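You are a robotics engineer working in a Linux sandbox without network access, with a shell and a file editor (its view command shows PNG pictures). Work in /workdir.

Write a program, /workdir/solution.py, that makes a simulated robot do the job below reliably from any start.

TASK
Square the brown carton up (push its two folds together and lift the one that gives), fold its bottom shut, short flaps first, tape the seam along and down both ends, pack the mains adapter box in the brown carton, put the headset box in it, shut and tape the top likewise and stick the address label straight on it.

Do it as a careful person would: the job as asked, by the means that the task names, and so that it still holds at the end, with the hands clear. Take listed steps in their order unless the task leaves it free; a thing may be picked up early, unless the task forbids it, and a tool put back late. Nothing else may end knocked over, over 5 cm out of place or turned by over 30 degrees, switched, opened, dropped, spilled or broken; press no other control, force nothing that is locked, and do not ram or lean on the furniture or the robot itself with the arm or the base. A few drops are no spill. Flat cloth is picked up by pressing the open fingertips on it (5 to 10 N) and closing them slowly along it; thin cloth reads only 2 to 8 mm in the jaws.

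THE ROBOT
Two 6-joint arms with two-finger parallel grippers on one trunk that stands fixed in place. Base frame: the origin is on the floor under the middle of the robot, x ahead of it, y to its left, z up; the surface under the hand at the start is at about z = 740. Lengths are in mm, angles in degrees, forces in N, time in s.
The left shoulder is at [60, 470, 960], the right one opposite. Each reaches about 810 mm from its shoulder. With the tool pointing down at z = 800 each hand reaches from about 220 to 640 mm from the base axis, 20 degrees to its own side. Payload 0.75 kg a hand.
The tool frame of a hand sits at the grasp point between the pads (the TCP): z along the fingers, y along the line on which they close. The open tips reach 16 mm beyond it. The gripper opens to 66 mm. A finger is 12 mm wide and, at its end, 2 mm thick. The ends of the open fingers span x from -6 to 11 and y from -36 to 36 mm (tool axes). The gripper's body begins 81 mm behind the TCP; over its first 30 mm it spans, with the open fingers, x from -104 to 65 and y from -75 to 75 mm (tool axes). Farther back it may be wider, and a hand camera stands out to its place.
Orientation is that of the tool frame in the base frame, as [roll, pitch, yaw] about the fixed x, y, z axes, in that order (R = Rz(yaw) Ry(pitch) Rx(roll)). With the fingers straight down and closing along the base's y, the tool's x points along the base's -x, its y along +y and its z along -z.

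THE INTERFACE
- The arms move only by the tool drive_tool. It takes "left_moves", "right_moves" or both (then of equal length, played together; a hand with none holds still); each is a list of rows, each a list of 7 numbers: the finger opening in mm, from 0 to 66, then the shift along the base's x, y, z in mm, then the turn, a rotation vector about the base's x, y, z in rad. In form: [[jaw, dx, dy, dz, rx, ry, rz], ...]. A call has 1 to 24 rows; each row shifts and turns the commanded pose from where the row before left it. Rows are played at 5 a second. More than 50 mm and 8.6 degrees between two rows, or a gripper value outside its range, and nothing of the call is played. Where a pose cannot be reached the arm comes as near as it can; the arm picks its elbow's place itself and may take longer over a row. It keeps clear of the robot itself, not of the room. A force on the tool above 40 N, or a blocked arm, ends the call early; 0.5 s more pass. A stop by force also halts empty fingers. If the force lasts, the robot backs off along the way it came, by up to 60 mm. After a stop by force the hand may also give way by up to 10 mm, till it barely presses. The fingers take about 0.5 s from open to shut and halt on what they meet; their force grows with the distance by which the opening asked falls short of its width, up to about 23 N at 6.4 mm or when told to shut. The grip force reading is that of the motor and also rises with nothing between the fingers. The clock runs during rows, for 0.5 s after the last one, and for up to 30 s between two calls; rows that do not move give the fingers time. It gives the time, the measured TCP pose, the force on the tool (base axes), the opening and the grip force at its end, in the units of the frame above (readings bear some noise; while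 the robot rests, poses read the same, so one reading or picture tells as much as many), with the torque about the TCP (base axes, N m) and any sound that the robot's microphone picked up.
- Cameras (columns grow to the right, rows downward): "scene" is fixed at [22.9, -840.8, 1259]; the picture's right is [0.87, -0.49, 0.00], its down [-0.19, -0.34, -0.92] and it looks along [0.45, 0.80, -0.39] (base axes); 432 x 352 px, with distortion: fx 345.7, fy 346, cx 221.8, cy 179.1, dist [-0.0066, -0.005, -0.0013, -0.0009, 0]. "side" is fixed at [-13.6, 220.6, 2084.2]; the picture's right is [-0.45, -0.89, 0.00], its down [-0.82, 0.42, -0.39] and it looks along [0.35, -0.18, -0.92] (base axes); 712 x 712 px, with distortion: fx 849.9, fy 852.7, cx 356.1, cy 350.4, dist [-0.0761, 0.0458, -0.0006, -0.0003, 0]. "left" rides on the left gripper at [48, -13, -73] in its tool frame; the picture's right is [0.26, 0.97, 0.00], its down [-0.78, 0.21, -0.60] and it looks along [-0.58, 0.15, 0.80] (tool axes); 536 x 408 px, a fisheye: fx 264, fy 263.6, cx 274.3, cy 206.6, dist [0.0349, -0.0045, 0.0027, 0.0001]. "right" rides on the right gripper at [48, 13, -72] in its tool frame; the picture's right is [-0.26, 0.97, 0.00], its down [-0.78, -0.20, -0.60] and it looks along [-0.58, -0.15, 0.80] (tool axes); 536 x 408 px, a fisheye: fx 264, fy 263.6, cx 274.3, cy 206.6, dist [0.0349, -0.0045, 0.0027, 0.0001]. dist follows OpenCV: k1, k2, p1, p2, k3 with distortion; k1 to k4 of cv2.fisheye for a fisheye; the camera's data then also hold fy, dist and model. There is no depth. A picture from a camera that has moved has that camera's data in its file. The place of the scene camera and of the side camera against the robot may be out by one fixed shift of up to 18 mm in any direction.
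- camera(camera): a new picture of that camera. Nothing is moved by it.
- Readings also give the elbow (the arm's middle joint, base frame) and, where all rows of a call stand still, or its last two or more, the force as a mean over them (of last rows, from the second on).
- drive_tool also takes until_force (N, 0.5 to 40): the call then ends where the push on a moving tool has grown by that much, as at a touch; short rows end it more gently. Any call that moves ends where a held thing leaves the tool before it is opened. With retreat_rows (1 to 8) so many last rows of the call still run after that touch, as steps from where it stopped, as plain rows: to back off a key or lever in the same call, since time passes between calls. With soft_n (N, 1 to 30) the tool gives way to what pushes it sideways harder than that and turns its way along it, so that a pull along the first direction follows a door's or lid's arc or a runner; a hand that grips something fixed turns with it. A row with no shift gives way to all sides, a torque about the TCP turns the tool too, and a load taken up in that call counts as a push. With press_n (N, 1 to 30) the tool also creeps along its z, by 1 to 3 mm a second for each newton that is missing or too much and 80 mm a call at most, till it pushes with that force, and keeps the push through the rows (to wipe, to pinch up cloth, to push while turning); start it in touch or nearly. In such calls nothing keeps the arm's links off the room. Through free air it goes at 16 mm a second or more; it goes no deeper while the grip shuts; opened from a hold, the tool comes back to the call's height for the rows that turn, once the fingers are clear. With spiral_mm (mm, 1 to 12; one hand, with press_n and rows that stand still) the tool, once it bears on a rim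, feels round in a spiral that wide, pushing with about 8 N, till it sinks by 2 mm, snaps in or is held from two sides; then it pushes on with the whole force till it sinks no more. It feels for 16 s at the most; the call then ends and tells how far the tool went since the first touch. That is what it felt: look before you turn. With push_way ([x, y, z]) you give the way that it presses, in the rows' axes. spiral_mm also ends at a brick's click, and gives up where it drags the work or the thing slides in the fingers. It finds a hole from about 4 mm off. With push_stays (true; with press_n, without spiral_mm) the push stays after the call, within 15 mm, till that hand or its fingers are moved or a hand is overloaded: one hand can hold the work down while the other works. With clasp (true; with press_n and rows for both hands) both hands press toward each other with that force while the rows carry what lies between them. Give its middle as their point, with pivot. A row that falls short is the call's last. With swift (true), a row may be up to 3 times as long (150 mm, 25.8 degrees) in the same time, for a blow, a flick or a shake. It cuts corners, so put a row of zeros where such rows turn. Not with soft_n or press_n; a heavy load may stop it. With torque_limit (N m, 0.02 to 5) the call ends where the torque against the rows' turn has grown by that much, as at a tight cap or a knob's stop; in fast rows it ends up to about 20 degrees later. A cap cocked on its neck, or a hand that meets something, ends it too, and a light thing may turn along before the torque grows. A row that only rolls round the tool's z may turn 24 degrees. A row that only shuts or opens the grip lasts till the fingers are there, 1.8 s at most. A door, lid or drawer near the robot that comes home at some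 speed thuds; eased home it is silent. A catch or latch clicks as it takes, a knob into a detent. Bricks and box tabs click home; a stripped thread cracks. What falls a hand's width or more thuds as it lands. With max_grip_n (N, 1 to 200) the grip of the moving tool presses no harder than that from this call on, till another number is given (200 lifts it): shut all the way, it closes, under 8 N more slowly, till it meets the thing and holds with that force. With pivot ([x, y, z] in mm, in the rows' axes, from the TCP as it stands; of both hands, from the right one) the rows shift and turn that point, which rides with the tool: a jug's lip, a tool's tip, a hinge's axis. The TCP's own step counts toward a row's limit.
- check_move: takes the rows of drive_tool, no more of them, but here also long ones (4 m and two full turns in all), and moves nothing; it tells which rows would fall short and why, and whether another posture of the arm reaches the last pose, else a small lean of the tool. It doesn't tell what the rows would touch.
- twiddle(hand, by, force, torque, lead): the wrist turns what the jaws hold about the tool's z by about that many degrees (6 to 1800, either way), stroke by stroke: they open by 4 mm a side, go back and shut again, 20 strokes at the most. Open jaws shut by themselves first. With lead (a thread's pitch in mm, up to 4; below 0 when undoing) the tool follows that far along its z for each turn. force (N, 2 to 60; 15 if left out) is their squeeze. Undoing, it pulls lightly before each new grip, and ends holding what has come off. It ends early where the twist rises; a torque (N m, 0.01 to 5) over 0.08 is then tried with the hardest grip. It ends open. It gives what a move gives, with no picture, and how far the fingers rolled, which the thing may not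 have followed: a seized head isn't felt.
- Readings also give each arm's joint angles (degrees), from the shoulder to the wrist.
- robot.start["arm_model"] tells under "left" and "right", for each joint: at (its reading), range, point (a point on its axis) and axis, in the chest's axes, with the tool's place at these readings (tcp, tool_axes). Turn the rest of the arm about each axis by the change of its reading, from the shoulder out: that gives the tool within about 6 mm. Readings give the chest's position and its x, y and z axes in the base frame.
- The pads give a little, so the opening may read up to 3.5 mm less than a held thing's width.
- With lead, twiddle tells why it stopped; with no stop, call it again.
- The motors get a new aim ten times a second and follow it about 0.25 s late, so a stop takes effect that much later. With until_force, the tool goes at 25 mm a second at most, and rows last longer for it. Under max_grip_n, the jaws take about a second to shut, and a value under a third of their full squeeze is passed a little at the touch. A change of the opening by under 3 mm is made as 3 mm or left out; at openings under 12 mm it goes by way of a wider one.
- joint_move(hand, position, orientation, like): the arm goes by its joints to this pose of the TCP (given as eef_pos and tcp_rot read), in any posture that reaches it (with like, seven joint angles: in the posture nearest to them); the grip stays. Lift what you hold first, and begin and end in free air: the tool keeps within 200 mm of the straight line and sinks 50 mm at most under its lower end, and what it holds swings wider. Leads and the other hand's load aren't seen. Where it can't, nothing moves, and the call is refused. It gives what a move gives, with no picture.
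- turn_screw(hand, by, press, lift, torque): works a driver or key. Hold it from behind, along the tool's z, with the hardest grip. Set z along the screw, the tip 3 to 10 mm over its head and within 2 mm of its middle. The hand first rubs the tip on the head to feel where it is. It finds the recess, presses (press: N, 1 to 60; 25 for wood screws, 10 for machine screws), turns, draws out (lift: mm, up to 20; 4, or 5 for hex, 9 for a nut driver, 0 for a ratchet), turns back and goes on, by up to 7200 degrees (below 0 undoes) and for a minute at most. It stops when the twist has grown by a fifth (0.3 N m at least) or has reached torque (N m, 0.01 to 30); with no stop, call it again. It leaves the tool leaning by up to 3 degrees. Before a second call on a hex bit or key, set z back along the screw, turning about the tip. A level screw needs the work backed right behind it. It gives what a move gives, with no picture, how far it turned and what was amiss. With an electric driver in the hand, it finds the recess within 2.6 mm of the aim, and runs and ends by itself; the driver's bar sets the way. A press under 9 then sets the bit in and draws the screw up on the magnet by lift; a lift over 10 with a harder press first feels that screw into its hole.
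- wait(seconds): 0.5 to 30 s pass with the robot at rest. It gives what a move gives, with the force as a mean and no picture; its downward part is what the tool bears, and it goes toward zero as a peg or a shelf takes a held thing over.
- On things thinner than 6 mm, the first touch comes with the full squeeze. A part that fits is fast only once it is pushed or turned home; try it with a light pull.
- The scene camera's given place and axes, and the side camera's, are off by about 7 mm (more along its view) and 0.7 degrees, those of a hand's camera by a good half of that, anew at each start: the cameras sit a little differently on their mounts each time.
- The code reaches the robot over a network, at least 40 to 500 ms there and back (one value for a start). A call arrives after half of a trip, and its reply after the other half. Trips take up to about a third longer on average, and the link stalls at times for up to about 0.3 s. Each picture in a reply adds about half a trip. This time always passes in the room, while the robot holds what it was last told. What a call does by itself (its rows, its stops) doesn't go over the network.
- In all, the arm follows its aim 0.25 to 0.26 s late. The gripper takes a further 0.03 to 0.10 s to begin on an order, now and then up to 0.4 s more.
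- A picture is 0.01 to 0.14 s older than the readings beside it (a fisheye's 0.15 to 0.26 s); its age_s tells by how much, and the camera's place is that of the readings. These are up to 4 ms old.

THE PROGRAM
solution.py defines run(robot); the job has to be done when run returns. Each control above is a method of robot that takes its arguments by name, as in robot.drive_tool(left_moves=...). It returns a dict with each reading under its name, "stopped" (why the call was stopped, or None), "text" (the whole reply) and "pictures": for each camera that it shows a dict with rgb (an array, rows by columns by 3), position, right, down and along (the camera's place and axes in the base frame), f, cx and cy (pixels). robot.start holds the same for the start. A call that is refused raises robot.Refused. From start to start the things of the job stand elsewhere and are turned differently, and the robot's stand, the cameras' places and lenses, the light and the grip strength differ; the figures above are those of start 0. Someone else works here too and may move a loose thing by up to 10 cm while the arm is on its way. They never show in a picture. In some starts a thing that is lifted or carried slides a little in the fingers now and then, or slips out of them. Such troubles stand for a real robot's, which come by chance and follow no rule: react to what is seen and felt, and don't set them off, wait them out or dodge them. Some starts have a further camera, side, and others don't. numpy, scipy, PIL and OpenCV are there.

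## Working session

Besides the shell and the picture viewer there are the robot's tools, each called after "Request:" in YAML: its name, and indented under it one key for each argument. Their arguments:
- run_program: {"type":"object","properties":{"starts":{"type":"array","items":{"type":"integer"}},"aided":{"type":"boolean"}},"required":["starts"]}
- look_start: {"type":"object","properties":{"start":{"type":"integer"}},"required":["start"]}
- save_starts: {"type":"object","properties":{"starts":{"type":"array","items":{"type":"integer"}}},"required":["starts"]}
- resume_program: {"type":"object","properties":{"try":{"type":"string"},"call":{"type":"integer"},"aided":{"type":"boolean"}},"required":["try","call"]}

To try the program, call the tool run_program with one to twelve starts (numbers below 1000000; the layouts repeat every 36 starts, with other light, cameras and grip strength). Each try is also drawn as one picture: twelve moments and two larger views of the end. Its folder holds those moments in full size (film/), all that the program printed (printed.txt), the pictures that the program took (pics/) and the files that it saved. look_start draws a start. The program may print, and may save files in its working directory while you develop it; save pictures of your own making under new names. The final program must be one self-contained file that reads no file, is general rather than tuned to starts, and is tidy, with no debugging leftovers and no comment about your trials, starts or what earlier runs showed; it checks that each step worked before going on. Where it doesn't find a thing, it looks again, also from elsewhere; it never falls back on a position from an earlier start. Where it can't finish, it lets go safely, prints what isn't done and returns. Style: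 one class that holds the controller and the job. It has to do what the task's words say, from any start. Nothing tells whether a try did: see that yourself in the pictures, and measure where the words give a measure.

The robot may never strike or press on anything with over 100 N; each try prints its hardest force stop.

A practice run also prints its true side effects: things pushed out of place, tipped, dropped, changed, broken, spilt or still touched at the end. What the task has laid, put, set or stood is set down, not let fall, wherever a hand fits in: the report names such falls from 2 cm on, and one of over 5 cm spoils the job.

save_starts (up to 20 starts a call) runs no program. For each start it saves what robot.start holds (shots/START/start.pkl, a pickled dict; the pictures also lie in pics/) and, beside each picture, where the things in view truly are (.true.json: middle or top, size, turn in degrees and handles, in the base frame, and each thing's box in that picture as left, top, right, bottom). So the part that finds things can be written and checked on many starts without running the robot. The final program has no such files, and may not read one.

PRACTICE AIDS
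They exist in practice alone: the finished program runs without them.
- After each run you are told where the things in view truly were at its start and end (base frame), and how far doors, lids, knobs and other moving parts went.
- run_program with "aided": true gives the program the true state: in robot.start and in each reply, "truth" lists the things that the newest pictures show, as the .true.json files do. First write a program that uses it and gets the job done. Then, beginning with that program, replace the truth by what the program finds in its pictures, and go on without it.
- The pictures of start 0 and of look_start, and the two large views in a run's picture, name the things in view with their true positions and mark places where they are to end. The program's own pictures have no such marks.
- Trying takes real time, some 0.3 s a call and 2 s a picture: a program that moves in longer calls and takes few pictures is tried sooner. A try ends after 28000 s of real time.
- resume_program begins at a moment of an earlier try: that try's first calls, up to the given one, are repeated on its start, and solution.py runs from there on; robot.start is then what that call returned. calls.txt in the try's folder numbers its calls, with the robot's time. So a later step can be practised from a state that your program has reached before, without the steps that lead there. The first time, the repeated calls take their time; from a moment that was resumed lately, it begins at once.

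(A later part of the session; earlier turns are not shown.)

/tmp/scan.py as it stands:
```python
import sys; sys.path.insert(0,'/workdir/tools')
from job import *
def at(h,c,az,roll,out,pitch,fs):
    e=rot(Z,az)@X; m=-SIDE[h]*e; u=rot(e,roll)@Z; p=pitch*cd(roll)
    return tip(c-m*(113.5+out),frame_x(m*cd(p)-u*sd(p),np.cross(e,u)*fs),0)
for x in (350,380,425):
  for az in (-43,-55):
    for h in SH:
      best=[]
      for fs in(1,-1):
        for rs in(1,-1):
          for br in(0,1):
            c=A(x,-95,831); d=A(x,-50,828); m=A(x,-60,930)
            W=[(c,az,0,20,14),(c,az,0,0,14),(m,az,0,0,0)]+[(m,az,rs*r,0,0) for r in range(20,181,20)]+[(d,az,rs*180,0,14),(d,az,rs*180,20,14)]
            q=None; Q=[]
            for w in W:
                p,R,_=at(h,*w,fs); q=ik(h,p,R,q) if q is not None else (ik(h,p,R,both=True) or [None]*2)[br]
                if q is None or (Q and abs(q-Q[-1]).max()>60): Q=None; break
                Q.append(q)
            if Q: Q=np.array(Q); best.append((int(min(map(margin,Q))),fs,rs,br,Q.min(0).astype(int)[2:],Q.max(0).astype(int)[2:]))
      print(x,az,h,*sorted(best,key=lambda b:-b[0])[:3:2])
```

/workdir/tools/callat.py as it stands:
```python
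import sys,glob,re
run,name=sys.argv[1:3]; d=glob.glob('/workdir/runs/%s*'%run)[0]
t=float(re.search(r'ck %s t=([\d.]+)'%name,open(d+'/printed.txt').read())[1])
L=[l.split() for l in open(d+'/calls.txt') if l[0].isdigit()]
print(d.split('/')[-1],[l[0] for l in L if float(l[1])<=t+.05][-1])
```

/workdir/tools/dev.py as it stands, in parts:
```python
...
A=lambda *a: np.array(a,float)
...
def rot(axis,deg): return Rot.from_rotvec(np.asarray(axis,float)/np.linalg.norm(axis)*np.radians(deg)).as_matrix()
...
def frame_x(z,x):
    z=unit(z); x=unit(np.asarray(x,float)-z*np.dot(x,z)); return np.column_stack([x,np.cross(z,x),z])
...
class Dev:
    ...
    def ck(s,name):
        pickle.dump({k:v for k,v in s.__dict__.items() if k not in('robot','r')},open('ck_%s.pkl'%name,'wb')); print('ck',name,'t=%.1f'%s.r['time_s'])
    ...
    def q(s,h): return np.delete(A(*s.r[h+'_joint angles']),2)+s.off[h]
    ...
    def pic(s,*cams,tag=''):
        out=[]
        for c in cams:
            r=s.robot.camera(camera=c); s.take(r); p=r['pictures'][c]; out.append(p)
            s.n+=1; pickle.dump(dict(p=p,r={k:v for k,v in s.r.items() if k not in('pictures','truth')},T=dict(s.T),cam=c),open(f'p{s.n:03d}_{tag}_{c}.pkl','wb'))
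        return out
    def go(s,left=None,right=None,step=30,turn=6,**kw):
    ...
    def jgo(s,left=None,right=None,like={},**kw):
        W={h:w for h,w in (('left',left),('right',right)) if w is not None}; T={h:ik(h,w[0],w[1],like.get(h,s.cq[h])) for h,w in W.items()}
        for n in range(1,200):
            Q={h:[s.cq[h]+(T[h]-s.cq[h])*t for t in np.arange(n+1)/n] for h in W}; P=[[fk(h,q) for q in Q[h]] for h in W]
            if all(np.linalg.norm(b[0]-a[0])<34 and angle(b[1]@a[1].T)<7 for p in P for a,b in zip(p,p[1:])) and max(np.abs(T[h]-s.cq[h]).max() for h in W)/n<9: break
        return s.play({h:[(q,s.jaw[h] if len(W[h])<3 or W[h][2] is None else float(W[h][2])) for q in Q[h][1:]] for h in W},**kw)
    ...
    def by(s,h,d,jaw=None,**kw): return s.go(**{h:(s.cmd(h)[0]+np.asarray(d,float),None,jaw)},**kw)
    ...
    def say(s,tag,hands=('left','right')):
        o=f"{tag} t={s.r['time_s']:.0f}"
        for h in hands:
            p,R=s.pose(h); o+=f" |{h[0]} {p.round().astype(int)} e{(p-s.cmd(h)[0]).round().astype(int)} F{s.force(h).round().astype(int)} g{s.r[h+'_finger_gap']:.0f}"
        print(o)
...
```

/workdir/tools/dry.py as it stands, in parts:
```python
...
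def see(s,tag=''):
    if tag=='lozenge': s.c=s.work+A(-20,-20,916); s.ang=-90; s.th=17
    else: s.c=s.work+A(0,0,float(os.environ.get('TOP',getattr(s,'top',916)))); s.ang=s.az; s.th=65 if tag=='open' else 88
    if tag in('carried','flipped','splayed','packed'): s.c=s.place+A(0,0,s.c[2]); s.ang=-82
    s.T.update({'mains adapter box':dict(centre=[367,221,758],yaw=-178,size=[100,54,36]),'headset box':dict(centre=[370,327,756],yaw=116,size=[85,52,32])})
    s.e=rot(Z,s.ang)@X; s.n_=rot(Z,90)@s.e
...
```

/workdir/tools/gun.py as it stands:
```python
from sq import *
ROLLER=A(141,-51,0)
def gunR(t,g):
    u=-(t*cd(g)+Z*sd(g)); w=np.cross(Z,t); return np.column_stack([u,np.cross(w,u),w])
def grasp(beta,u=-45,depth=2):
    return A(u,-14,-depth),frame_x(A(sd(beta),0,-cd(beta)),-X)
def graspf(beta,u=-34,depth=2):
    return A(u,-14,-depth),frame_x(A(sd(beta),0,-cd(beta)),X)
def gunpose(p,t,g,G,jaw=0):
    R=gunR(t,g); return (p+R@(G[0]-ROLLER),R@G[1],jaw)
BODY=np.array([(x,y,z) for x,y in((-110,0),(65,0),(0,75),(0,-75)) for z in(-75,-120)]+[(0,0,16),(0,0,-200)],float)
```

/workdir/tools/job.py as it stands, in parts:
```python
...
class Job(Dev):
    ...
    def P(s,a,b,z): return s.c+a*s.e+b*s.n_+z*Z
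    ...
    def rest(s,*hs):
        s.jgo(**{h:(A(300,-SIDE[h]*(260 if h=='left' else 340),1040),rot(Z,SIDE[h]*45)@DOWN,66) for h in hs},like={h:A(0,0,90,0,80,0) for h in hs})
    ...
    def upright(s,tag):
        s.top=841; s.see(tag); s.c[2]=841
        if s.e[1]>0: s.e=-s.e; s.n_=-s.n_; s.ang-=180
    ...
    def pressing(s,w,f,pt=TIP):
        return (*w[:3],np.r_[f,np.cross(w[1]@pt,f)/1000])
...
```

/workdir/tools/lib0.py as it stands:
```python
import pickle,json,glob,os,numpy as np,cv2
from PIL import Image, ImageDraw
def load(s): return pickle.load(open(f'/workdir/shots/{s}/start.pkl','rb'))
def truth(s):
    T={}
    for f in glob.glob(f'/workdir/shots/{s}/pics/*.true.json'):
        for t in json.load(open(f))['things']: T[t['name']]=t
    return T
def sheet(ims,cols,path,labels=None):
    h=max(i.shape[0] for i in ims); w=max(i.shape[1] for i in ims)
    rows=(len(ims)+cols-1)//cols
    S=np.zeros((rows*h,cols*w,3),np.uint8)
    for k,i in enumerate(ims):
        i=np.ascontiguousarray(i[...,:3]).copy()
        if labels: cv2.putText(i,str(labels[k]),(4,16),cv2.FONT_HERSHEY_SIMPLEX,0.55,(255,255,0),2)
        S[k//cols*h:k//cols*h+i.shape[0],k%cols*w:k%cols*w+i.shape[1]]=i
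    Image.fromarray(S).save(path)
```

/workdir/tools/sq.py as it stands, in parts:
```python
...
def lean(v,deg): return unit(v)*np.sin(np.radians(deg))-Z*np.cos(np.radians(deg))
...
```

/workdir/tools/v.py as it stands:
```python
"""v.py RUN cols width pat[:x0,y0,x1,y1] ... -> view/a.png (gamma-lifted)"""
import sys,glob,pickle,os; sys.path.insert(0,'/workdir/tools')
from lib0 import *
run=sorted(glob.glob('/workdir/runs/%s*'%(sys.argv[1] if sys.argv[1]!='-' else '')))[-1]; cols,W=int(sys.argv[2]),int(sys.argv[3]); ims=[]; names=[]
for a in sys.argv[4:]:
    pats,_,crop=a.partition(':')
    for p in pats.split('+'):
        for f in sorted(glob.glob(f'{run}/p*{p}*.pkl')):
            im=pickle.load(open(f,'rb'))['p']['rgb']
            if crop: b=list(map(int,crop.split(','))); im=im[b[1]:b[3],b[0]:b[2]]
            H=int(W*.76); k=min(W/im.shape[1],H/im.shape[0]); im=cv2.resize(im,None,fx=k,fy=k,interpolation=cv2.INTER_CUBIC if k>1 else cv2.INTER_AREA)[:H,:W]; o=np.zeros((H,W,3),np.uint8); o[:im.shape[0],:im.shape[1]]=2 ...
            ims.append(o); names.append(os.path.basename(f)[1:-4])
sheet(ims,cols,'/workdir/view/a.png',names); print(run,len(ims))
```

Request:
resume_program:
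  try: "070_start17"
  call: 181
  aided: true

```text
start 17: the program ran to its end; ended at 601 s after 94 calls; force stops 0; side effects: none; picture: runs/071_start17/film.png
truly, at the start (base frame, mm): brown carton middle [366.0, 0.0, 742.0], turned -90.0 degrees; mains adapter box middle [370.0, 208.0, 758.0], turned -178.0 degrees; brown carton inside top [321.0, 0.0, 818.0], turned -90.0 degrees; headset box middle [370.0, 327.0, 756.0], turned 116.0 degrees; address label middle [481.0, 255.0, 815.0], turned -90.0 degrees; brown carton front bottom flap middle [277.0, 0.0, 742.0], turned to 0.0 degrees (shut 90.0, open 0.0); brown carton left bottom flap middle [281.0, 35.0, 748.0], turned to 0.0 degrees (shut 90.0, open 0.0); brown carton left wall middle [366.0, 35.0, 748.0], turned to 2.0 degrees (shut 90.0, open 0.0); brown carton back bottom flap middle [277.0, -150.0, 751.0], turned to 0.0 degrees (shut 90.0, open 0.0); brown carton back wall middle [366.0, -150.0, 751.0], turned to 178.0 degrees (shut 90.0, open 0.0); brown carton left top flap middle [451.0, 35.0, 748.0], turned to 0.0 degrees (shut 90.0, open 0.0); brown carton front top flap middle [455.0, 0.0, 742.0], turned to 0.0 degrees (shut 90.0, open 0.0); brown carton back top flap middle [455.0, -150.0, 751.0], turned to 0.0 degrees (shut 90.0, open 0.0); label feeder middle [507.0, 255.0, 777.0], turned -90.0 degrees; blue tape gun middle [400.0, -411.0, 769.0], turned 10.0 degrees
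truly, at the end (base frame, mm): brown carton middle [432.0, -40.0, 792.0], turned -44.0 degrees; address label middle [481.0, 255.0, 815.0], turned -90.0 degrees; brown carton right wall middle [458.0, -172.0, 792.0], turned to 91.2 degrees (shut 90.0, open 0.0); brown carton left wall middle [297.0, -16.0, 792.0], turned to 91.2 degrees (shut 90.0, open 0.0); brown carton right top flap middle [431.0, -144.0, 839.0], turned to 90.0 degrees (shut 90.0, open 0.0); brown carton left top flap middle [324.0, -43.0, 839.0], turned to 90.0 degrees (shut 90.0, open 0.0); brown carton front top flap middle [405.0, -67.0, 843.0], turned to 90.3 degrees (shut 90.0, open 0.0); brown carton back top flap middle [349.0, -121.0, 843.0], turned to 90.2 degrees (shut 90.0, open 0.0); blue tape gun middle [402.0, -390.0, 769.0], turned 23.0 degrees; brown carton back wall middle [323.0, -148.0, 792.0], turned to 88.8 degrees (shut 90.0, open 0.0); leaflet middle [755.0, -75.0, 873.0], turned -90.0 degrees; label feeder middle [507.0, 255.0, 777.0], turned -90.0 degrees
truly, parts that move: brown carton front bottom flap turns from 90 (shut) to 0 (open) degrees: 0 at the start, 0 to 90.2 on the way, 90 at the end; brown carton left bottom flap turns from 90 (shut) to 0 (open) degrees: 0 at the start, 0 to 90 on the way, 89.7 at the end; brown carton left wall turns from 90 (shut) to 0 (open) degrees: 2 at the start, 2 to 91.3 on the way, 91.2 at the end; brown carton back bottom flap turns from 90 (shut) to 0 (open) degrees: 0 at the start, 0 to 90.3 on the way, 90 at the end; brown carton back wall turns from 90 (shut) to 0 (open) degrees: 178 at the start, 88.7 to 178 on the way, 88.8 at the end; brown carton left top flap turns from 90 (shut) to 0 (open) degrees: 0 at the start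, 0 to 109.2 on the way, 90 at the end; brown carton front top flap turns from 90 (shut) to 0 (open) degrees: 0 at the start, -19.4 to 90.4 on the way, 90.3 at the end; brown carton back top flap turns from 90 (shut) to 0 (open) degrees: 0 at the start, -24.4 to 90.3 on the way, 90.2 at the end
 -8 109  90
c[429 -41 793] yaw-43 tilt90 walls  91  88  91 botFBLR  90  89  89  89 top  38  -8  84  87
62 t=435 |l [323 -22 883] e[ 3 -2 18] F[-1  8 10] g2 |r [ 450 -218  977] e[ 2 -1  0] F[-7 -2 -1] g50
c[428 -41 792] yaw-44 tilt90 walls  91  88  91 botFBLR  89  89  89  89 top  56  -8  86  88
96 t=438 |l [321 -33 857] e[11 -5 35] F[-1  1 17] g36 |r [ 451 -219  977] e[ 2 -2  0] F[-6 -2 -1] g50
c[429 -44 792] yaw-44 tilt90 walls  91  88  91 botFBLR  89  89  89  89 top  90  -8  99  90
far c[430 -42 792] yaw-44 tilt90 walls  91  88  91 botFBLR  90  90  89  89 top  90  -8  90  90
ck far t=446.8
near42 t=456 |l [294 -57 898] e[2 1 7] F[0 2 7] g3 |r [420 -79 864] e[ 2  8 28] F[-7 -7 24] g0
c[431 -40 792] yaw-44 tilt90 walls  91  88  91 botFBLR  90  89  89  89 top  90  39  90  90
62 t=457 |l [305 -47 881] e[ 4  1 16] F[-3 11 14] g2 |r [421 -79 865] e[ 2  8 29] F[-6 -8 25] g0
c[431 -40 792] yaw-44 tilt90 walls  91  88  91 botFBLR  90  90  89  89 top  90  57  90  90
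96 t=460 |l [306 -54 862] e[ -4 -15  39] F[-10  20  25] g38 |r [420 -79 864] e[ 2  7 28] F[-5 -8 24] g0
c[431 -40 792] yaw-44 tilt90 walls  91  88  91 botFBLR  90  90  89  89 top  90  80  92  90
long c[432 -40 792] yaw-44 tilt90 walls  91  88  91 botFBLR  90  90  89  89 top  90  40  90  90
ck long t=463.8
shut t=470 |l [337 -57 861] e[ 1 -3  8] F[ 1 -1 31] g66 |r [421 -78 864] e[ 2  8 28] F[-3 -6 23] g0
shut c[432 -40 792] yaw-44 tilt90 walls  91  88  91 botFBLR  90  90  89  89 top  90  90  90  90
ck shut t=472.7
gun t=488 |r [ 366 -425  765] e[-1  1  1] F[2 1 3] g50
moved c[432 -40 792] yaw-44 tilt90 walls  91  88  91 botFBLR  90  90  89  89 top  90  90  90  90
G [-42.1 -11.4  -1. ] beta 49
ck up t=513.7
   heard rip
a t=517 roller [128   2 -60] gam 111 lean 1 G [-44 -12  -1] b47 F [ 2 -6 -3] M-1.95 g23.8
   heard snap, r,rip
   heard rip
   heard r,rip
c[432 -39 792] yaw-44 tilt90 walls  91  88  91 botFBLR  90  90  89  89 top  90  90  90  90
ck top t=528.2
aside t=538 |l [399 -23 858] e[0 3 1] F[-5  5 26] g0 |r [ 437 -141 1044] e[ 1 -1  1] F[3 1 8] g22
   heard r,rip
   heard r,rip
g t=547 roller [-95   0  16] gam 37 lean 1 G [-42 -12  -8] b47 F [ 8 -8  4] M-0.89 g23.4
   heard rip
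   heard r,snap, rip
i t=555 roller [-124   -7  -73] gam 34 lean 2 G [-41 -14  -9] b47 F [-8 -2  0] M0.90 g23.8
ck down t=554.7
   heard snap
down t=584 |r [ 370 -426  765] e[3 0 1] F[2 1 5] g22
taped c[432 -40 792] yaw-44 tilt90 walls  91  88  91 botFBLR  90  90  89  89 top  90  90  90  90
ck taped t=587.8
ck ends t=599.4
```

View /workdir/runs/071_start17/film.png

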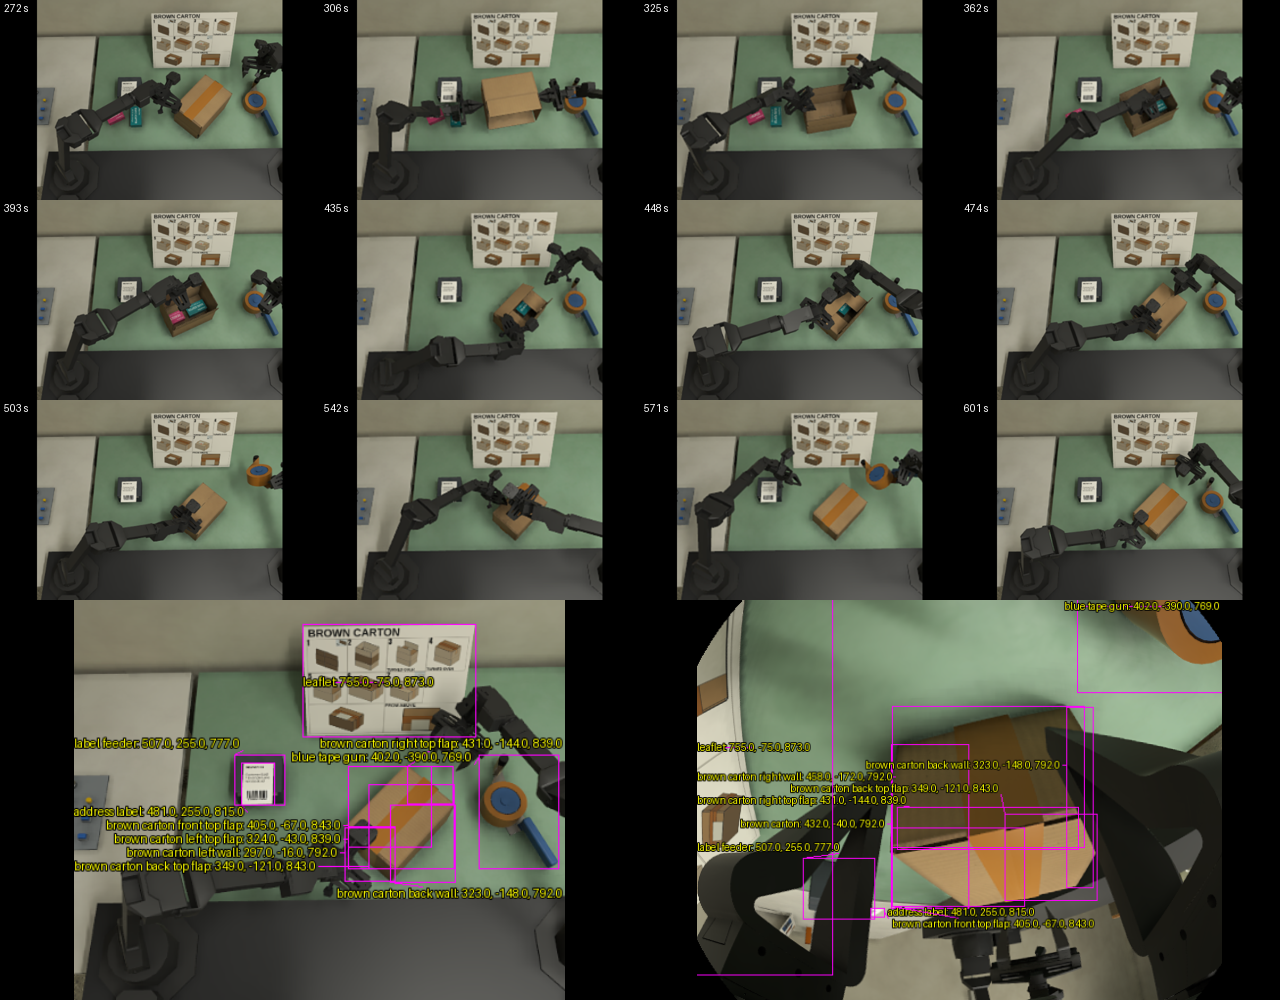

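```bash
cd /workdir; python3 tools/v.py 071 3 500 ends taped_side:150,200,560,520 taped_scene; head -20 runs/071_start17/printed.txt
```

```text
/workdir/runs/071_start17 4
packed c[450  -1 792] yaw-65 tilt90 walls  91  88  91 botFBLR  90  90  89  89 top  -5  -8   0   0
pinch t=401 |l [330  71 904] e[0 3 1] F[ 1 -1  6] g3 |r [ 439 -126  903] e[ 1 -1  0] F[-2 -3  2] g2
c[426 -42 792] yaw-47 tilt90 walls  91  88  91 botFBLR  90  90  89  89 top  -5  -8   0   1
38 t=405 |l [313 -40 901] e[-5  1  5] F[ 4 -9  2] g25 |r [ 443 -156  900] e[ 14 -14   4] F[ 0 -6  5] g25
c[425 -44 792] yaw-47 tilt90 walls  91  88  91 botFBLR  90  90  89  89 top  -5  -8  28  15
65 t=407 |l [329 -59 894] e[-6  1  3] F[ 2 -6  0] g50 |r [ 428 -138  892] e[ 15 -15   1] F[ 5 -4  6] g51
c[425 -43 792] yaw-46 tilt90 walls  91  88  91 botFBLR  90  90  89  89 top  -5  -8  57  49
110 t=409 |l [335 -66 861] e[-1 -3  9] F[ 2 -3  5] g49 |r [ 416 -122  856] e[ 5 -1  5] F[2 1 6] g50
c[425 -42 792] yaw-46 tilt90 walls  91  88  91 botFBLR  90  90  89  89 top  -5  -8  98 106
short c[424 -42 792] yaw-46 tilt90 walls  91  88  91 botFBLR  90  90  89  89 top  -5  -8  49  54
ck short t=411.6
hold t=426 |l [367  23 915] e[ 2 -2  4] F[0 0 0] g2 |r [354 -66 833] e[-22  27  11] F[-4 12  8] g63
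c[430 -41 793] yaw-44 tilt90 walls  91  88  91 botFBLR  90  90  89  89 top  -2  -8 106  89
far42 t=428 |l [335 -12 899] e[ 6 -2  9] F[2 2 2] g3 |r [354 -68 831] e[-22  25   9] F[-6 10  6] g64
c[430 -43 793] yaw-44 tilt90 walls  91  88  91 botFBLR  90  89  89  89 top  37  -8 109  90
c[429 -41 793] yaw-43 tilt90 walls  91  88  91 botFBLR  90  89  89  89 top  38  -8  84  87
62 t=435 |l [323 -22 883] e[ 3 -2 18] F[-1  8 10] g2 |r [ 450 -218  977] e[ 2 -1  0] F[-7 -2 -1] g50
c[428 -41 792] yaw-44 tilt90 walls  91  88  91 botFBLR  89  89  89  89 top  56  -8  86  88
96 t=438 |l [321 -33 857] e[11 -5 35] F[-1  1 17] g36 |r [ 451 -219  977] e[ 2 -2  0] F[-6 -2 -1] g50
c[429 -44 792] yaw-44 tilt90 walls  91  88  91 botFBLR  89  89  89  89 top  90  -8  99  90
```

View /workdir/view/a.png

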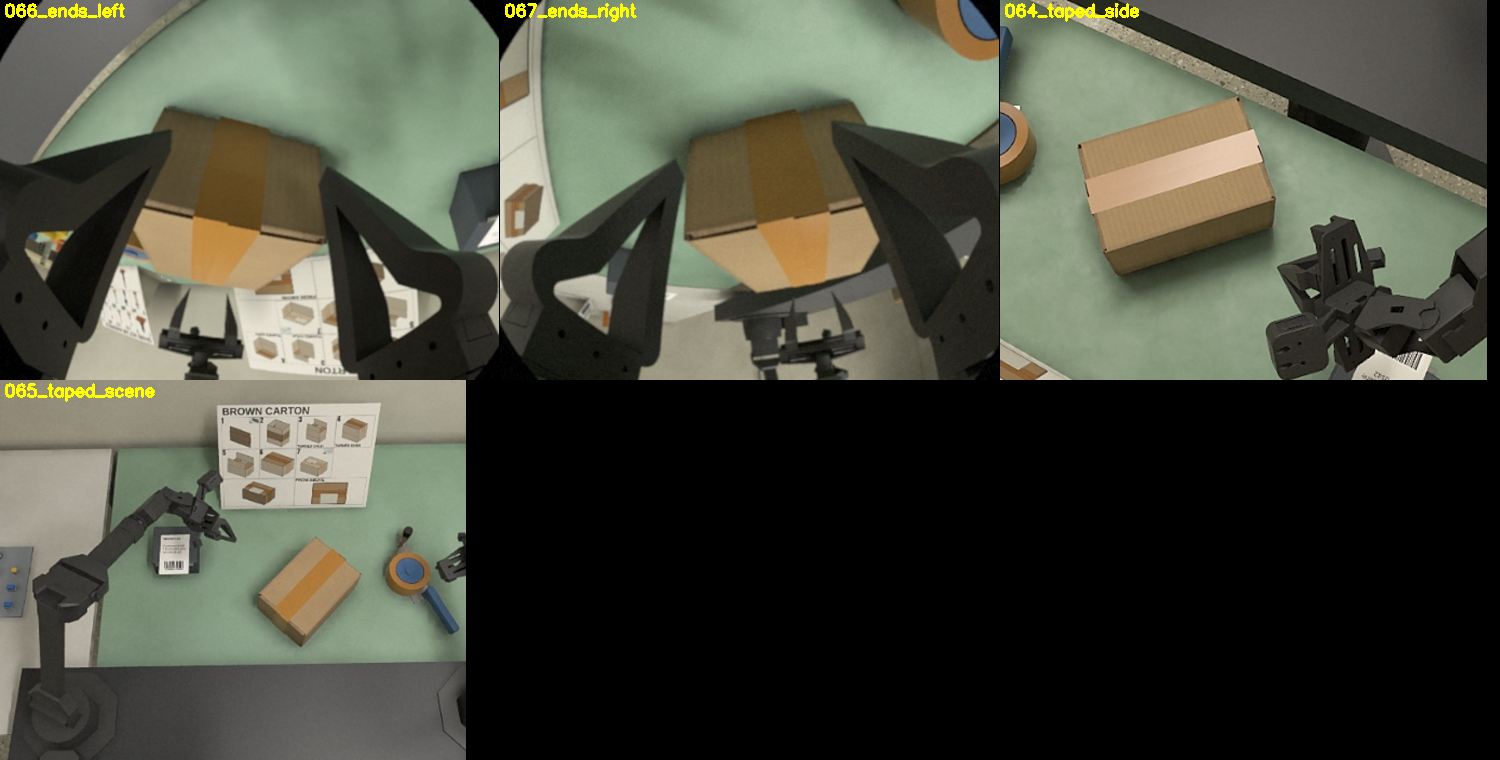

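```bash
cd /workdir
python3 tools/callat.py 071 ends; cat > solution.py <<'E'
import sys; sys.path.insert(0,'/workdir/tools')
from job import *
def run(robot):
    s=Job(robot,load=('071','ends'),limit=400); s.upright('x')
    s.by('left',A(0,40,80)); s.by('right',A(0,0,80)); s.rest('left')
    R=frame_x(A(1,.1,-.75),-Z)
    s.jgo(right=(A(560,-170,900),R,66),like={'right':A(30,10,100,0,-30,0)}); s.pic('right',tag='leaf')
    s.rest('right')
    t=s.T['address label']; c=A(*t['centre']); u=rot(Z,t['yaw']+90)@X; u*=np.sign(u[0])
    def at(back,up,jaw,pitch=15): 
        z=u*cd(pitch)-Z*sd(pitch); return tip(c-u*(39+back)+up*Z,frame_x(z,np.cross(Z,u)*-1),jaw)
    s.jgo(left=at(70,60,30),like={'left':A(30,10,100,90,50,0)}); print(s.q('left')); s.go(left=at(45,4,24)); s.pic('left','side',tag='pre'); s.ck('pre')
    s.go(left=at(0,0,24),step=8); s.say('in'); s.pic('left','side',tag='in')
    s.go(left=[at(0,0,0)]*4); s.say('pinch'); s.pic('left','side',tag='pinch'); print(s.T['address label'])
    s.go(left=at(30,10,0),step=6); s.say('pull'); s.pic('left','side',tag='pull'); print(s.T['address label'])
    s.go(left=at(40,100,0),step=10); s.say('up'); s.pic('left','side','scene',tag='up'); print(s.T['address label']); s.ck('up')
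E
sed -i "s/'headset box':dict/'address label':dict(centre=[481,255,815],yaw=-90),'headset box':dict/" tools/dry.py;  VERB=1 TOP=841 AZ=-46 YW=-95 python3 tools/dry.py 372
```

```text
071_start17 273
('run', 7) right [  22.   40.   55.   22.   89. -113.] [ 40.  29.  96. 103. -27. -83.] min|q5| 1
('rest', 12) right [ 39.  27.  97.  98. -22. -80.] [ 28. -16. 111.   0.  85. -17.] min|q5| 1
('run', 12) left [ 42.  -6. 104.   3.  79.  -0.] [ 64.  20. 145.  68. -69.  76.] min|q5| 2
372 left [ 41.  -8. 102. -13. -72.  -4.] [ 70.  36. 145.  68.  85.  85.]
372 right [  21.  -16.   53.    0.  -27. -117.] [ 40.  43. 111. 103.  95. -17.]
```

```bash
cd /workdir; python3 - <<'E'
s=open('solution.py').read()
s=s.replace("A(30,10,100,90,50,0)","A(30,10,100,-100,60,-90)").replace("R=frame_x(A(1,.1,-.75),-Z)","R=frame_x(A(1,.15,-1.5),A(1,0,1))").replace("A(560,-170,900)","A(560,-130,930)").replace("A(30,10,100,0,-30,0)","A(30,10,100,0,30,170)")
open('solution.py','w').write(s)
E
VERB=1 TOP=841 AZ=-46 YW=-95 python3 tools/dry.py 372
```

```text
372 left [  41.   -8.  102. -127.   41. -114.] [ 70.  36. 145.   0.  85.  35.]
372 right [  21.  -16.   53.  -23.   47. -131.] [ 40.  43. 111.  18.  95. -17.]
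```

Request:
resume_program:
  try: "071_start17"
  call: 273
  aided: true

```text
start 17: the program ran to its end; ended at 640 s after 26 calls; force stops 0; side effects: mo label is still touched; picture: runs/072_start17/film.png
truly, at the start (base frame, mm): brown carton middle [366.0, 0.0, 742.0], turned -90.0 degrees; mains adapter box middle [370.0, 208.0, 758.0], turned -178.0 degrees; brown carton inside top [321.0, 0.0, 818.0], turned -90.0 degrees; headset box middle [370.0, 327.0, 756.0], turned 116.0 degrees; address label middle [481.0, 255.0, 815.0], turned -90.0 degrees; brown carton front bottom flap middle [277.0, 0.0, 742.0], turned to 0.0 degrees (shut 90.0, open 0.0); brown carton left bottom flap middle [281.0, 35.0, 748.0], turned to 0.0 degrees (shut 90.0, open 0.0); brown carton left wall middle [366.0, 35.0, 748.0], turned to 2.0 degrees (shut 90.0, open 0.0); brown carton back bottom flap middle [277.0, -150.0, 751.0], turned to 0.0 degrees (shut 90.0, open 0.0); brown carton back wall middle [366.0, -150.0, 751.0], turned to 178.0 degrees (shut 90.0, open 0.0); brown carton left top flap middle [451.0, 35.0, 748.0], turned to 0.0 degrees (shut 90.0, open 0.0); brown carton front top flap middle [455.0, 0.0, 742.0], turned to 0.0 degrees (shut 90.0, open 0.0); brown carton back top flap middle [455.0, -150.0, 751.0], turned to 0.0 degrees (shut 90.0, open 0.0); label feeder middle [507.0, 255.0, 777.0], turned -90.0 degrees; blue tape gun middle [400.0, -411.0, 769.0], turned 10.0 degrees
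truly, at the end (base frame, mm): brown carton middle [432.0, -40.0, 792.0], turned -44.0 degrees; address label middle [434.0, 256.0, 898.0], turned -90.0 degrees; label feeder middle [507.0, 255.0, 777.0], turned -90.0 degrees; brown carton back top flap middle [349.0, -121.0, 843.0], turned to 90.2 degrees (shut 90.0, open 0.0); blue tape gun middle [408.0, -388.0, 769.0], turned 23.0 degrees; brown carton right top flap middle [431.0, -144.0, 839.0], turned to 90.0 degrees (shut 90.0, open 0.0); brown carton back wall middle [323.0, -148.0, 792.0], turned to 88.8 degrees (shut 90.0, open 0.0); brown carton left wall middle [297.0, -16.0, 792.0], turned to 91.2 degrees (shut 90.0, open 0.0); brown carton left top flap middle [324.0, -43.0, 839.0], turned to 90.0 degrees (shut 90.0, open 0.0); brown carton right wall middle [458.0, -172.0, 792.0], turned to 91.2 degrees (shut 90.0, open 0.0); brown carton front top flap middle [405.0, -67.0, 843.0], turned to 90.3 degrees (shut 90.0, open 0.0); burnt heater middle [456.0, -669.0, 783.0], turned -90.0 degrees
truly, parts that move: brown carton front bottom flap turns from 90 (shut) to 0 (open) degrees: 0 at the start, 0 to 90.1 on the way, 90 at the end; brown carton left bottom flap turns from 90 (shut) to 0 (open) degrees: 0 at the start, 0 to 89.8 on the way, 89.7 at the end; brown carton left wall turns from 90 (shut) to 0 (open) degrees: 2 at the start, 2 to 91.3 on the way, 91.2 at the end; brown carton back bottom flap turns from 90 (shut) to 0 (open) degrees: 0 at the start, 0 to 90.1 on the way, 90 at the end; brown carton back wall turns from 90 (shut) to 0 (open) degrees: 178 at the start, 88.7 to 178 on the way, 88.8 at the end; brown carton left top flap turns from 90 (shut) to 0 (open) degrees: 0 at the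 start, 0 to 109.2 on the way, 90 at the end; brown carton front top flap turns from 90 (shut) to 0 (open) degrees: 0 at the start, -5.9 to 90.4 on the way, 90.3 at the end; brown carton back top flap turns from 90 (shut) to 0 (open) degrees: 0 at the start, -8.8 to 90.3 on the way, 90.2 at the end
x c[432 -40 792] yaw-44 tilt90 walls  91  88  91 botFBLR  90  90  89  89 top  90  90  90  90
[  63.8   19.1  145.7 -111.2   69.  -104.7]
ck pre t=624.8
in t=628 |l [426 261 822] e[0 1 3] F[-2  2  4] g24 |r [ 299 -340 1040] e[-1  0  0] F[3 3 0] g66
pinch t=631 |l [427 261 824] e[1 1 5] F[-5  3  5] g0 |r [ 299 -340 1040] e[-1  0  0] F[2 2 0] g66
{'name': 'address label', 'centre': [481.0, 255.0, 820.0], 'size': [76.0, 114.0, 0.0], 'yaw': -90.0, 'tilt': 0, 'foot_top_z': [815.0, 824.0]}
pull t=634 |l [397 261 832] e[0 1 3] F[ 2 -2 -6] g0 |r [ 299 -340 1040] e[-1  0  0] F[1 1 1] g66
{'name': 'address label', 'centre': [451.0, 255.0, 824.0], 'size': [76.0, 114.0, 0.0], 'yaw': -90.0, 'tilt': 9, 'foot_top_z': [815.0, 833.0]}
up t=638 |l [387 263 921] e[0 3 2] F[ 3 -4 -5] g0 |r [ 299 -341 1039] e[-1 -1 -1] F[3 2 0] g66
{'name': 'address label', 'centre': [434.0, 256.0, 898.0], 'size': [76.0, 114.0, 0.0], 'yaw': -90.0, 'tilt': 30, 'foot_top_z': [873.0, 923.0]}
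ck up t=637.9
```

```bash
cd /workdir; python3 tools/v.py 072 4 400 leaf pre_left in_left pinch_left pull_left up_left up_side:330,330,620,600 up_scene:60,100,280,280
```

```text
/workdir/runs/072_start17 8
```

View /workdir/view/a.png

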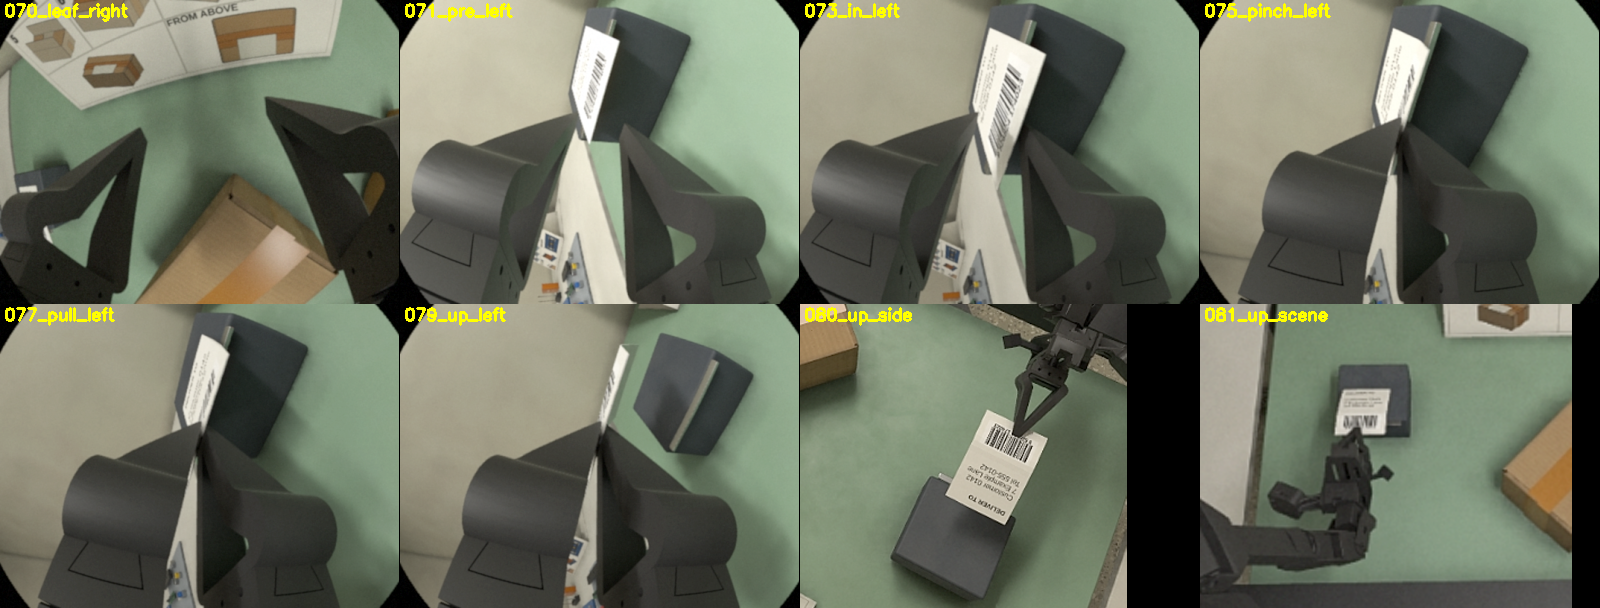

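```bash
cd /workdir; python3 tools/callat.py 072 up; cat > solution.py <<'E'
import sys; sys.path.insert(0,'/workdir/tools')
from job import *
def run(robot):
    s=Job(robot,load=('072','up'),limit=400); s.upright('x'); e=s.e; b=-30
    def at(ang,pitch,jaw=0,up=0,back=0):
        z=e*cd(pitch)-Z*sd(pitch); return tip(s.P(57-96*cd(ang)-back,b,5+96*sd(ang)+up),frame_x(z,-np.cross(Z,e)),jaw)
    def press(a,bb,z,f=0,jaw=0): return s.pressing(tip(s.P(a,b+bb,z),frame_x(lean(-e,25),e),jaw),-f*Z)
    def st(t,*c): s.pic('side','scene',*c,tag=t); s.say(t); L=s.T['address label']; d=A(*L['centre'])-s.c; print(A(d@e,d@s.n_,d[2]),L['yaw']-s.ang,L['tilt'],L['foot_top_z'])
    s.jgo(left=at(25,10,0,50),right=press(150,0,120)); print(s.q('left')); s.go(left=at(25,10,0,8),step=10); st('a','right')
    s.go(left=[at(25,10),at(18,12),at(10,17),at(3,23)],step=6); st('b','right')
    s.go(right=press(20,0,40)); s.go(right=[press(20,0,5),press(20,0,5,8)],step=8); st('c')
    s.go(right=press(-15,0,5,8),step=8); s.go(left=[at(3,23,5,2)]*3); s.go(left=at(3,23,5,2,35),step=6); st('d')
    s.go(left=at(3,23,5,60,70)); s.go(right=[press(-50,0,5,8),press(-50,0,5),press(-50,0,25)],step=8); s.ck('laid')
    s.go(right=press(60,0,100)); st('e','right')
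    s.go(right=press(-48,0,25,0,50)); s.go(right=[press(-48,0,5,0,50),press(-48,0,5,10,50),press(50,0,5,10,50),press(50,0,5,0,50),press(60,0,100)],step=8); st('f','right'); s.ck('done')
E
VERB=1 TOP=841 AZ=-46 YW=-95 python3 - <<'E'
import re
s=open('/workdir/tools/dry.py').read().replace("yaw=-90),","yaw=-90,tilt=0,foot_top_z=0),"); open('/workdir/tools/dry.py','w').write(s)
E
VERB=1 TOP=841 AZ=-46 YW=-95 python3 tools/dry.py 372
```

```text
072_start17 296
372 left [  59.   13.  102. -146.   32. -125.] [  76.   39.  140. -116.   61. -111.]
372 right [  22.  -13.   72.    2.   61. -112.] [ 46.  29. 108.  29.  91. -23.]
  near {('run', 12): (17, 'finger-', 'finger-')}
```

Request:
resume_program:
  try: "072_start17"
  call: 296
  aided: true

```text
start 17: the program ran to its end; ended at 684 s after 32 calls; force stops 0; side effects: none; picture: runs/073_start17/film.png
truly, at the start (base frame, mm): brown carton middle [366.0, 0.0, 742.0], turned -90.0 degrees; mains adapter box middle [370.0, 208.0, 758.0], turned -178.0 degrees; brown carton inside top [321.0, 0.0, 818.0], turned -90.0 degrees; headset box middle [370.0, 327.0, 756.0], turned 116.0 degrees; address label middle [481.0, 255.0, 815.0], turned -90.0 degrees; brown carton front bottom flap middle [277.0, 0.0, 742.0], turned to 0.0 degrees (shut 90.0, open 0.0); brown carton left bottom flap middle [281.0, 35.0, 748.0], turned to 0.0 degrees (shut 90.0, open 0.0); brown carton left wall middle [366.0, 35.0, 748.0], turned to 2.0 degrees (shut 90.0, open 0.0); brown carton back bottom flap middle [277.0, -150.0, 751.0], turned to 0.0 degrees (shut 90.0, open 0.0); brown carton back wall middle [366.0, -150.0, 751.0], turned to 178.0 degrees (shut 90.0, open 0.0); brown carton left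 top flap middle [451.0, 35.0, 748.0], turned to 0.0 degrees (shut 90.0, open 0.0); brown carton front top flap middle [455.0, 0.0, 742.0], turned to 0.0 degrees (shut 90.0, open 0.0); brown carton back top flap middle [455.0, -150.0, 751.0], turned to 0.0 degrees (shut 90.0, open 0.0); label feeder middle [507.0, 255.0, 777.0], turned -90.0 degrees; blue tape gun middle [400.0, -411.0, 769.0], turned 10.0 degrees
truly, at the end (base frame, mm): brown carton middle [470.0, -71.0, 792.0], turned -45.0 degrees; address label middle [391.0, -147.0, 845.0], turned -135.0 degrees; brown carton back top flap middle [385.0, -150.0, 843.0], turned to 90.2 degrees (shut 90.0, open 0.0); brown carton front top flap middle [442.0, -98.0, 843.0], turned to 90.3 degrees (shut 90.0, open 0.0); brown carton left top flap middle [361.0, -72.0, 839.0], turned to 89.9 degrees (shut 90.0, open 0.0); brown carton right top flap middle [466.0, -176.0, 839.0], turned to 89.9 degrees (shut 90.0, open 0.0); brown carton left wall middle [335.0, -44.0, 792.0], turned to 91.2 degrees (shut 90.0, open 0.0); brown carton back wall middle [358.0, -176.0, 792.0], turned to 88.8 degrees (shut 90.0, open 0.0); brown carton right wall middle [492.0, -203.0, 792.0], turned to 91.2 degrees (shut 90.0, open 0.0); brown carton front bottom flap middle [442.0, -98.0, 742.0], turned to 90.0 degrees (shut 90.0, open 0.0); blue tape gun middle [408.0, -388.0, 769.0], turned 23.0 degrees; leaflet middle [755.0, -75.0, 873.0], turned -90.0 degrees; label feeder middle [507.0, 255.0, 777.0], turned -90.0 degrees
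truly, parts that move: brown carton front bottom flap turns from 90 (shut) to 0 (open) degrees: 0 at the start, 0 to 90 on the way, 90 at the end; brown carton left bottom flap turns from 90 (shut) to 0 (open) degrees: 0 at the start, 0 to 0 on the way, 0 at the end; brown carton left wall turns from 90 (shut) to 0 (open) degrees: 2 at the start, 2 to 91.2 on the way, 91.2 at the end; brown carton back bottom flap turns from 90 (shut) to 0 (open) degrees: 0 at the start, 0 to 0 on the way, 0 at the end; brown carton back wall turns from 90 (shut) to 0 (open) degrees: 178 at the start, 88.8 to 178 on the way, 88.8 at the end; brown carton left top flap turns from 90 (shut) to 0 (open) degrees: 0 at the start, 0 to 90 on the way, 89.9 at the end; brown carton front top flap turns from 90 (shut) to 0 (open) degrees: 0 at the start, 0 to 90.3 on the way, 90.3 at the end; brown carton back top flap turns from 90 (shut) to 0 (open) degrees: 0 at the start, 0 to 90.3 on the way, 90.2 at the end
x c[432 -40 792] yaw-44 tilt90 walls  91  88  91 botFBLR  90  90  89  89 top  90  90  90  90
[  73.4   32.7  100.4 -133.7   42.1 -122.7]
a t=645 |l [326 -80 902] e[-2  0  4] F[-1  5  3] g0 |r [ 468 -221  979] e[1 0 1] F[-9 -3 -2] g0
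[  6.1 -33.   41. ] -90.0 26 [861.0, 903.0]
b t=649 |l [321 -75 860] e[-1  0  2] F[ 0  0 -6] g0 |r [ 468 -221  979] e[2 0 2] F[-7 -2 -1] g0
[  1.9 -32.9  12. ] -90.0 1 [845.0, 862.0]
c t=655 |l [322 -75 862] e[ 0 -1  5] F[ 0 -3 -6] g0 |r [ 372 -128  865] e[-1  3  3] F[ 0 -2 20] g0
[  3.3 -32.9  13. ] -90.0 5 [844.0, 863.0]
d t=662 |l [296 -48 862] e[0 2 3] F[ 2 -7 -4] g4 |r [ 351 -108  866] e[ 4 -1  4] F[ 3 -2 10] g0
[-15.8 -33.3   5. ] -91.0 3 [844.0, 847.0]
ck laid t=668.0
e t=670 |l [270 -25 921] e[-1  1  4] F[ 2 -5 -4] g4 |r [ 403 -159  959] e[1 0 1] F[-8 -5 -1] g0
[-44.1 -32.8   4. ] -91.0 0 [845.0, 845.0]
f t=682 |l [270 -24 921] e[-2  2  4] F[ 1 -3 -4] g4 |r [ 401 -157  958] e[0 2 0] F[-1  1 -5] g0
[ 46.5 -28.7   4. ] -91.0 0 [844.0, 845.0]
ck done t=682.5
```

```bash
cd /workdir; python3 tools/v.py 073 4 400 _a_side+_b_side+_c_side+_d_side+_e_side+_f_side:200,240,480,470 _b_right+_f_right
```

```text
/workdir/runs/073_start17 8
```

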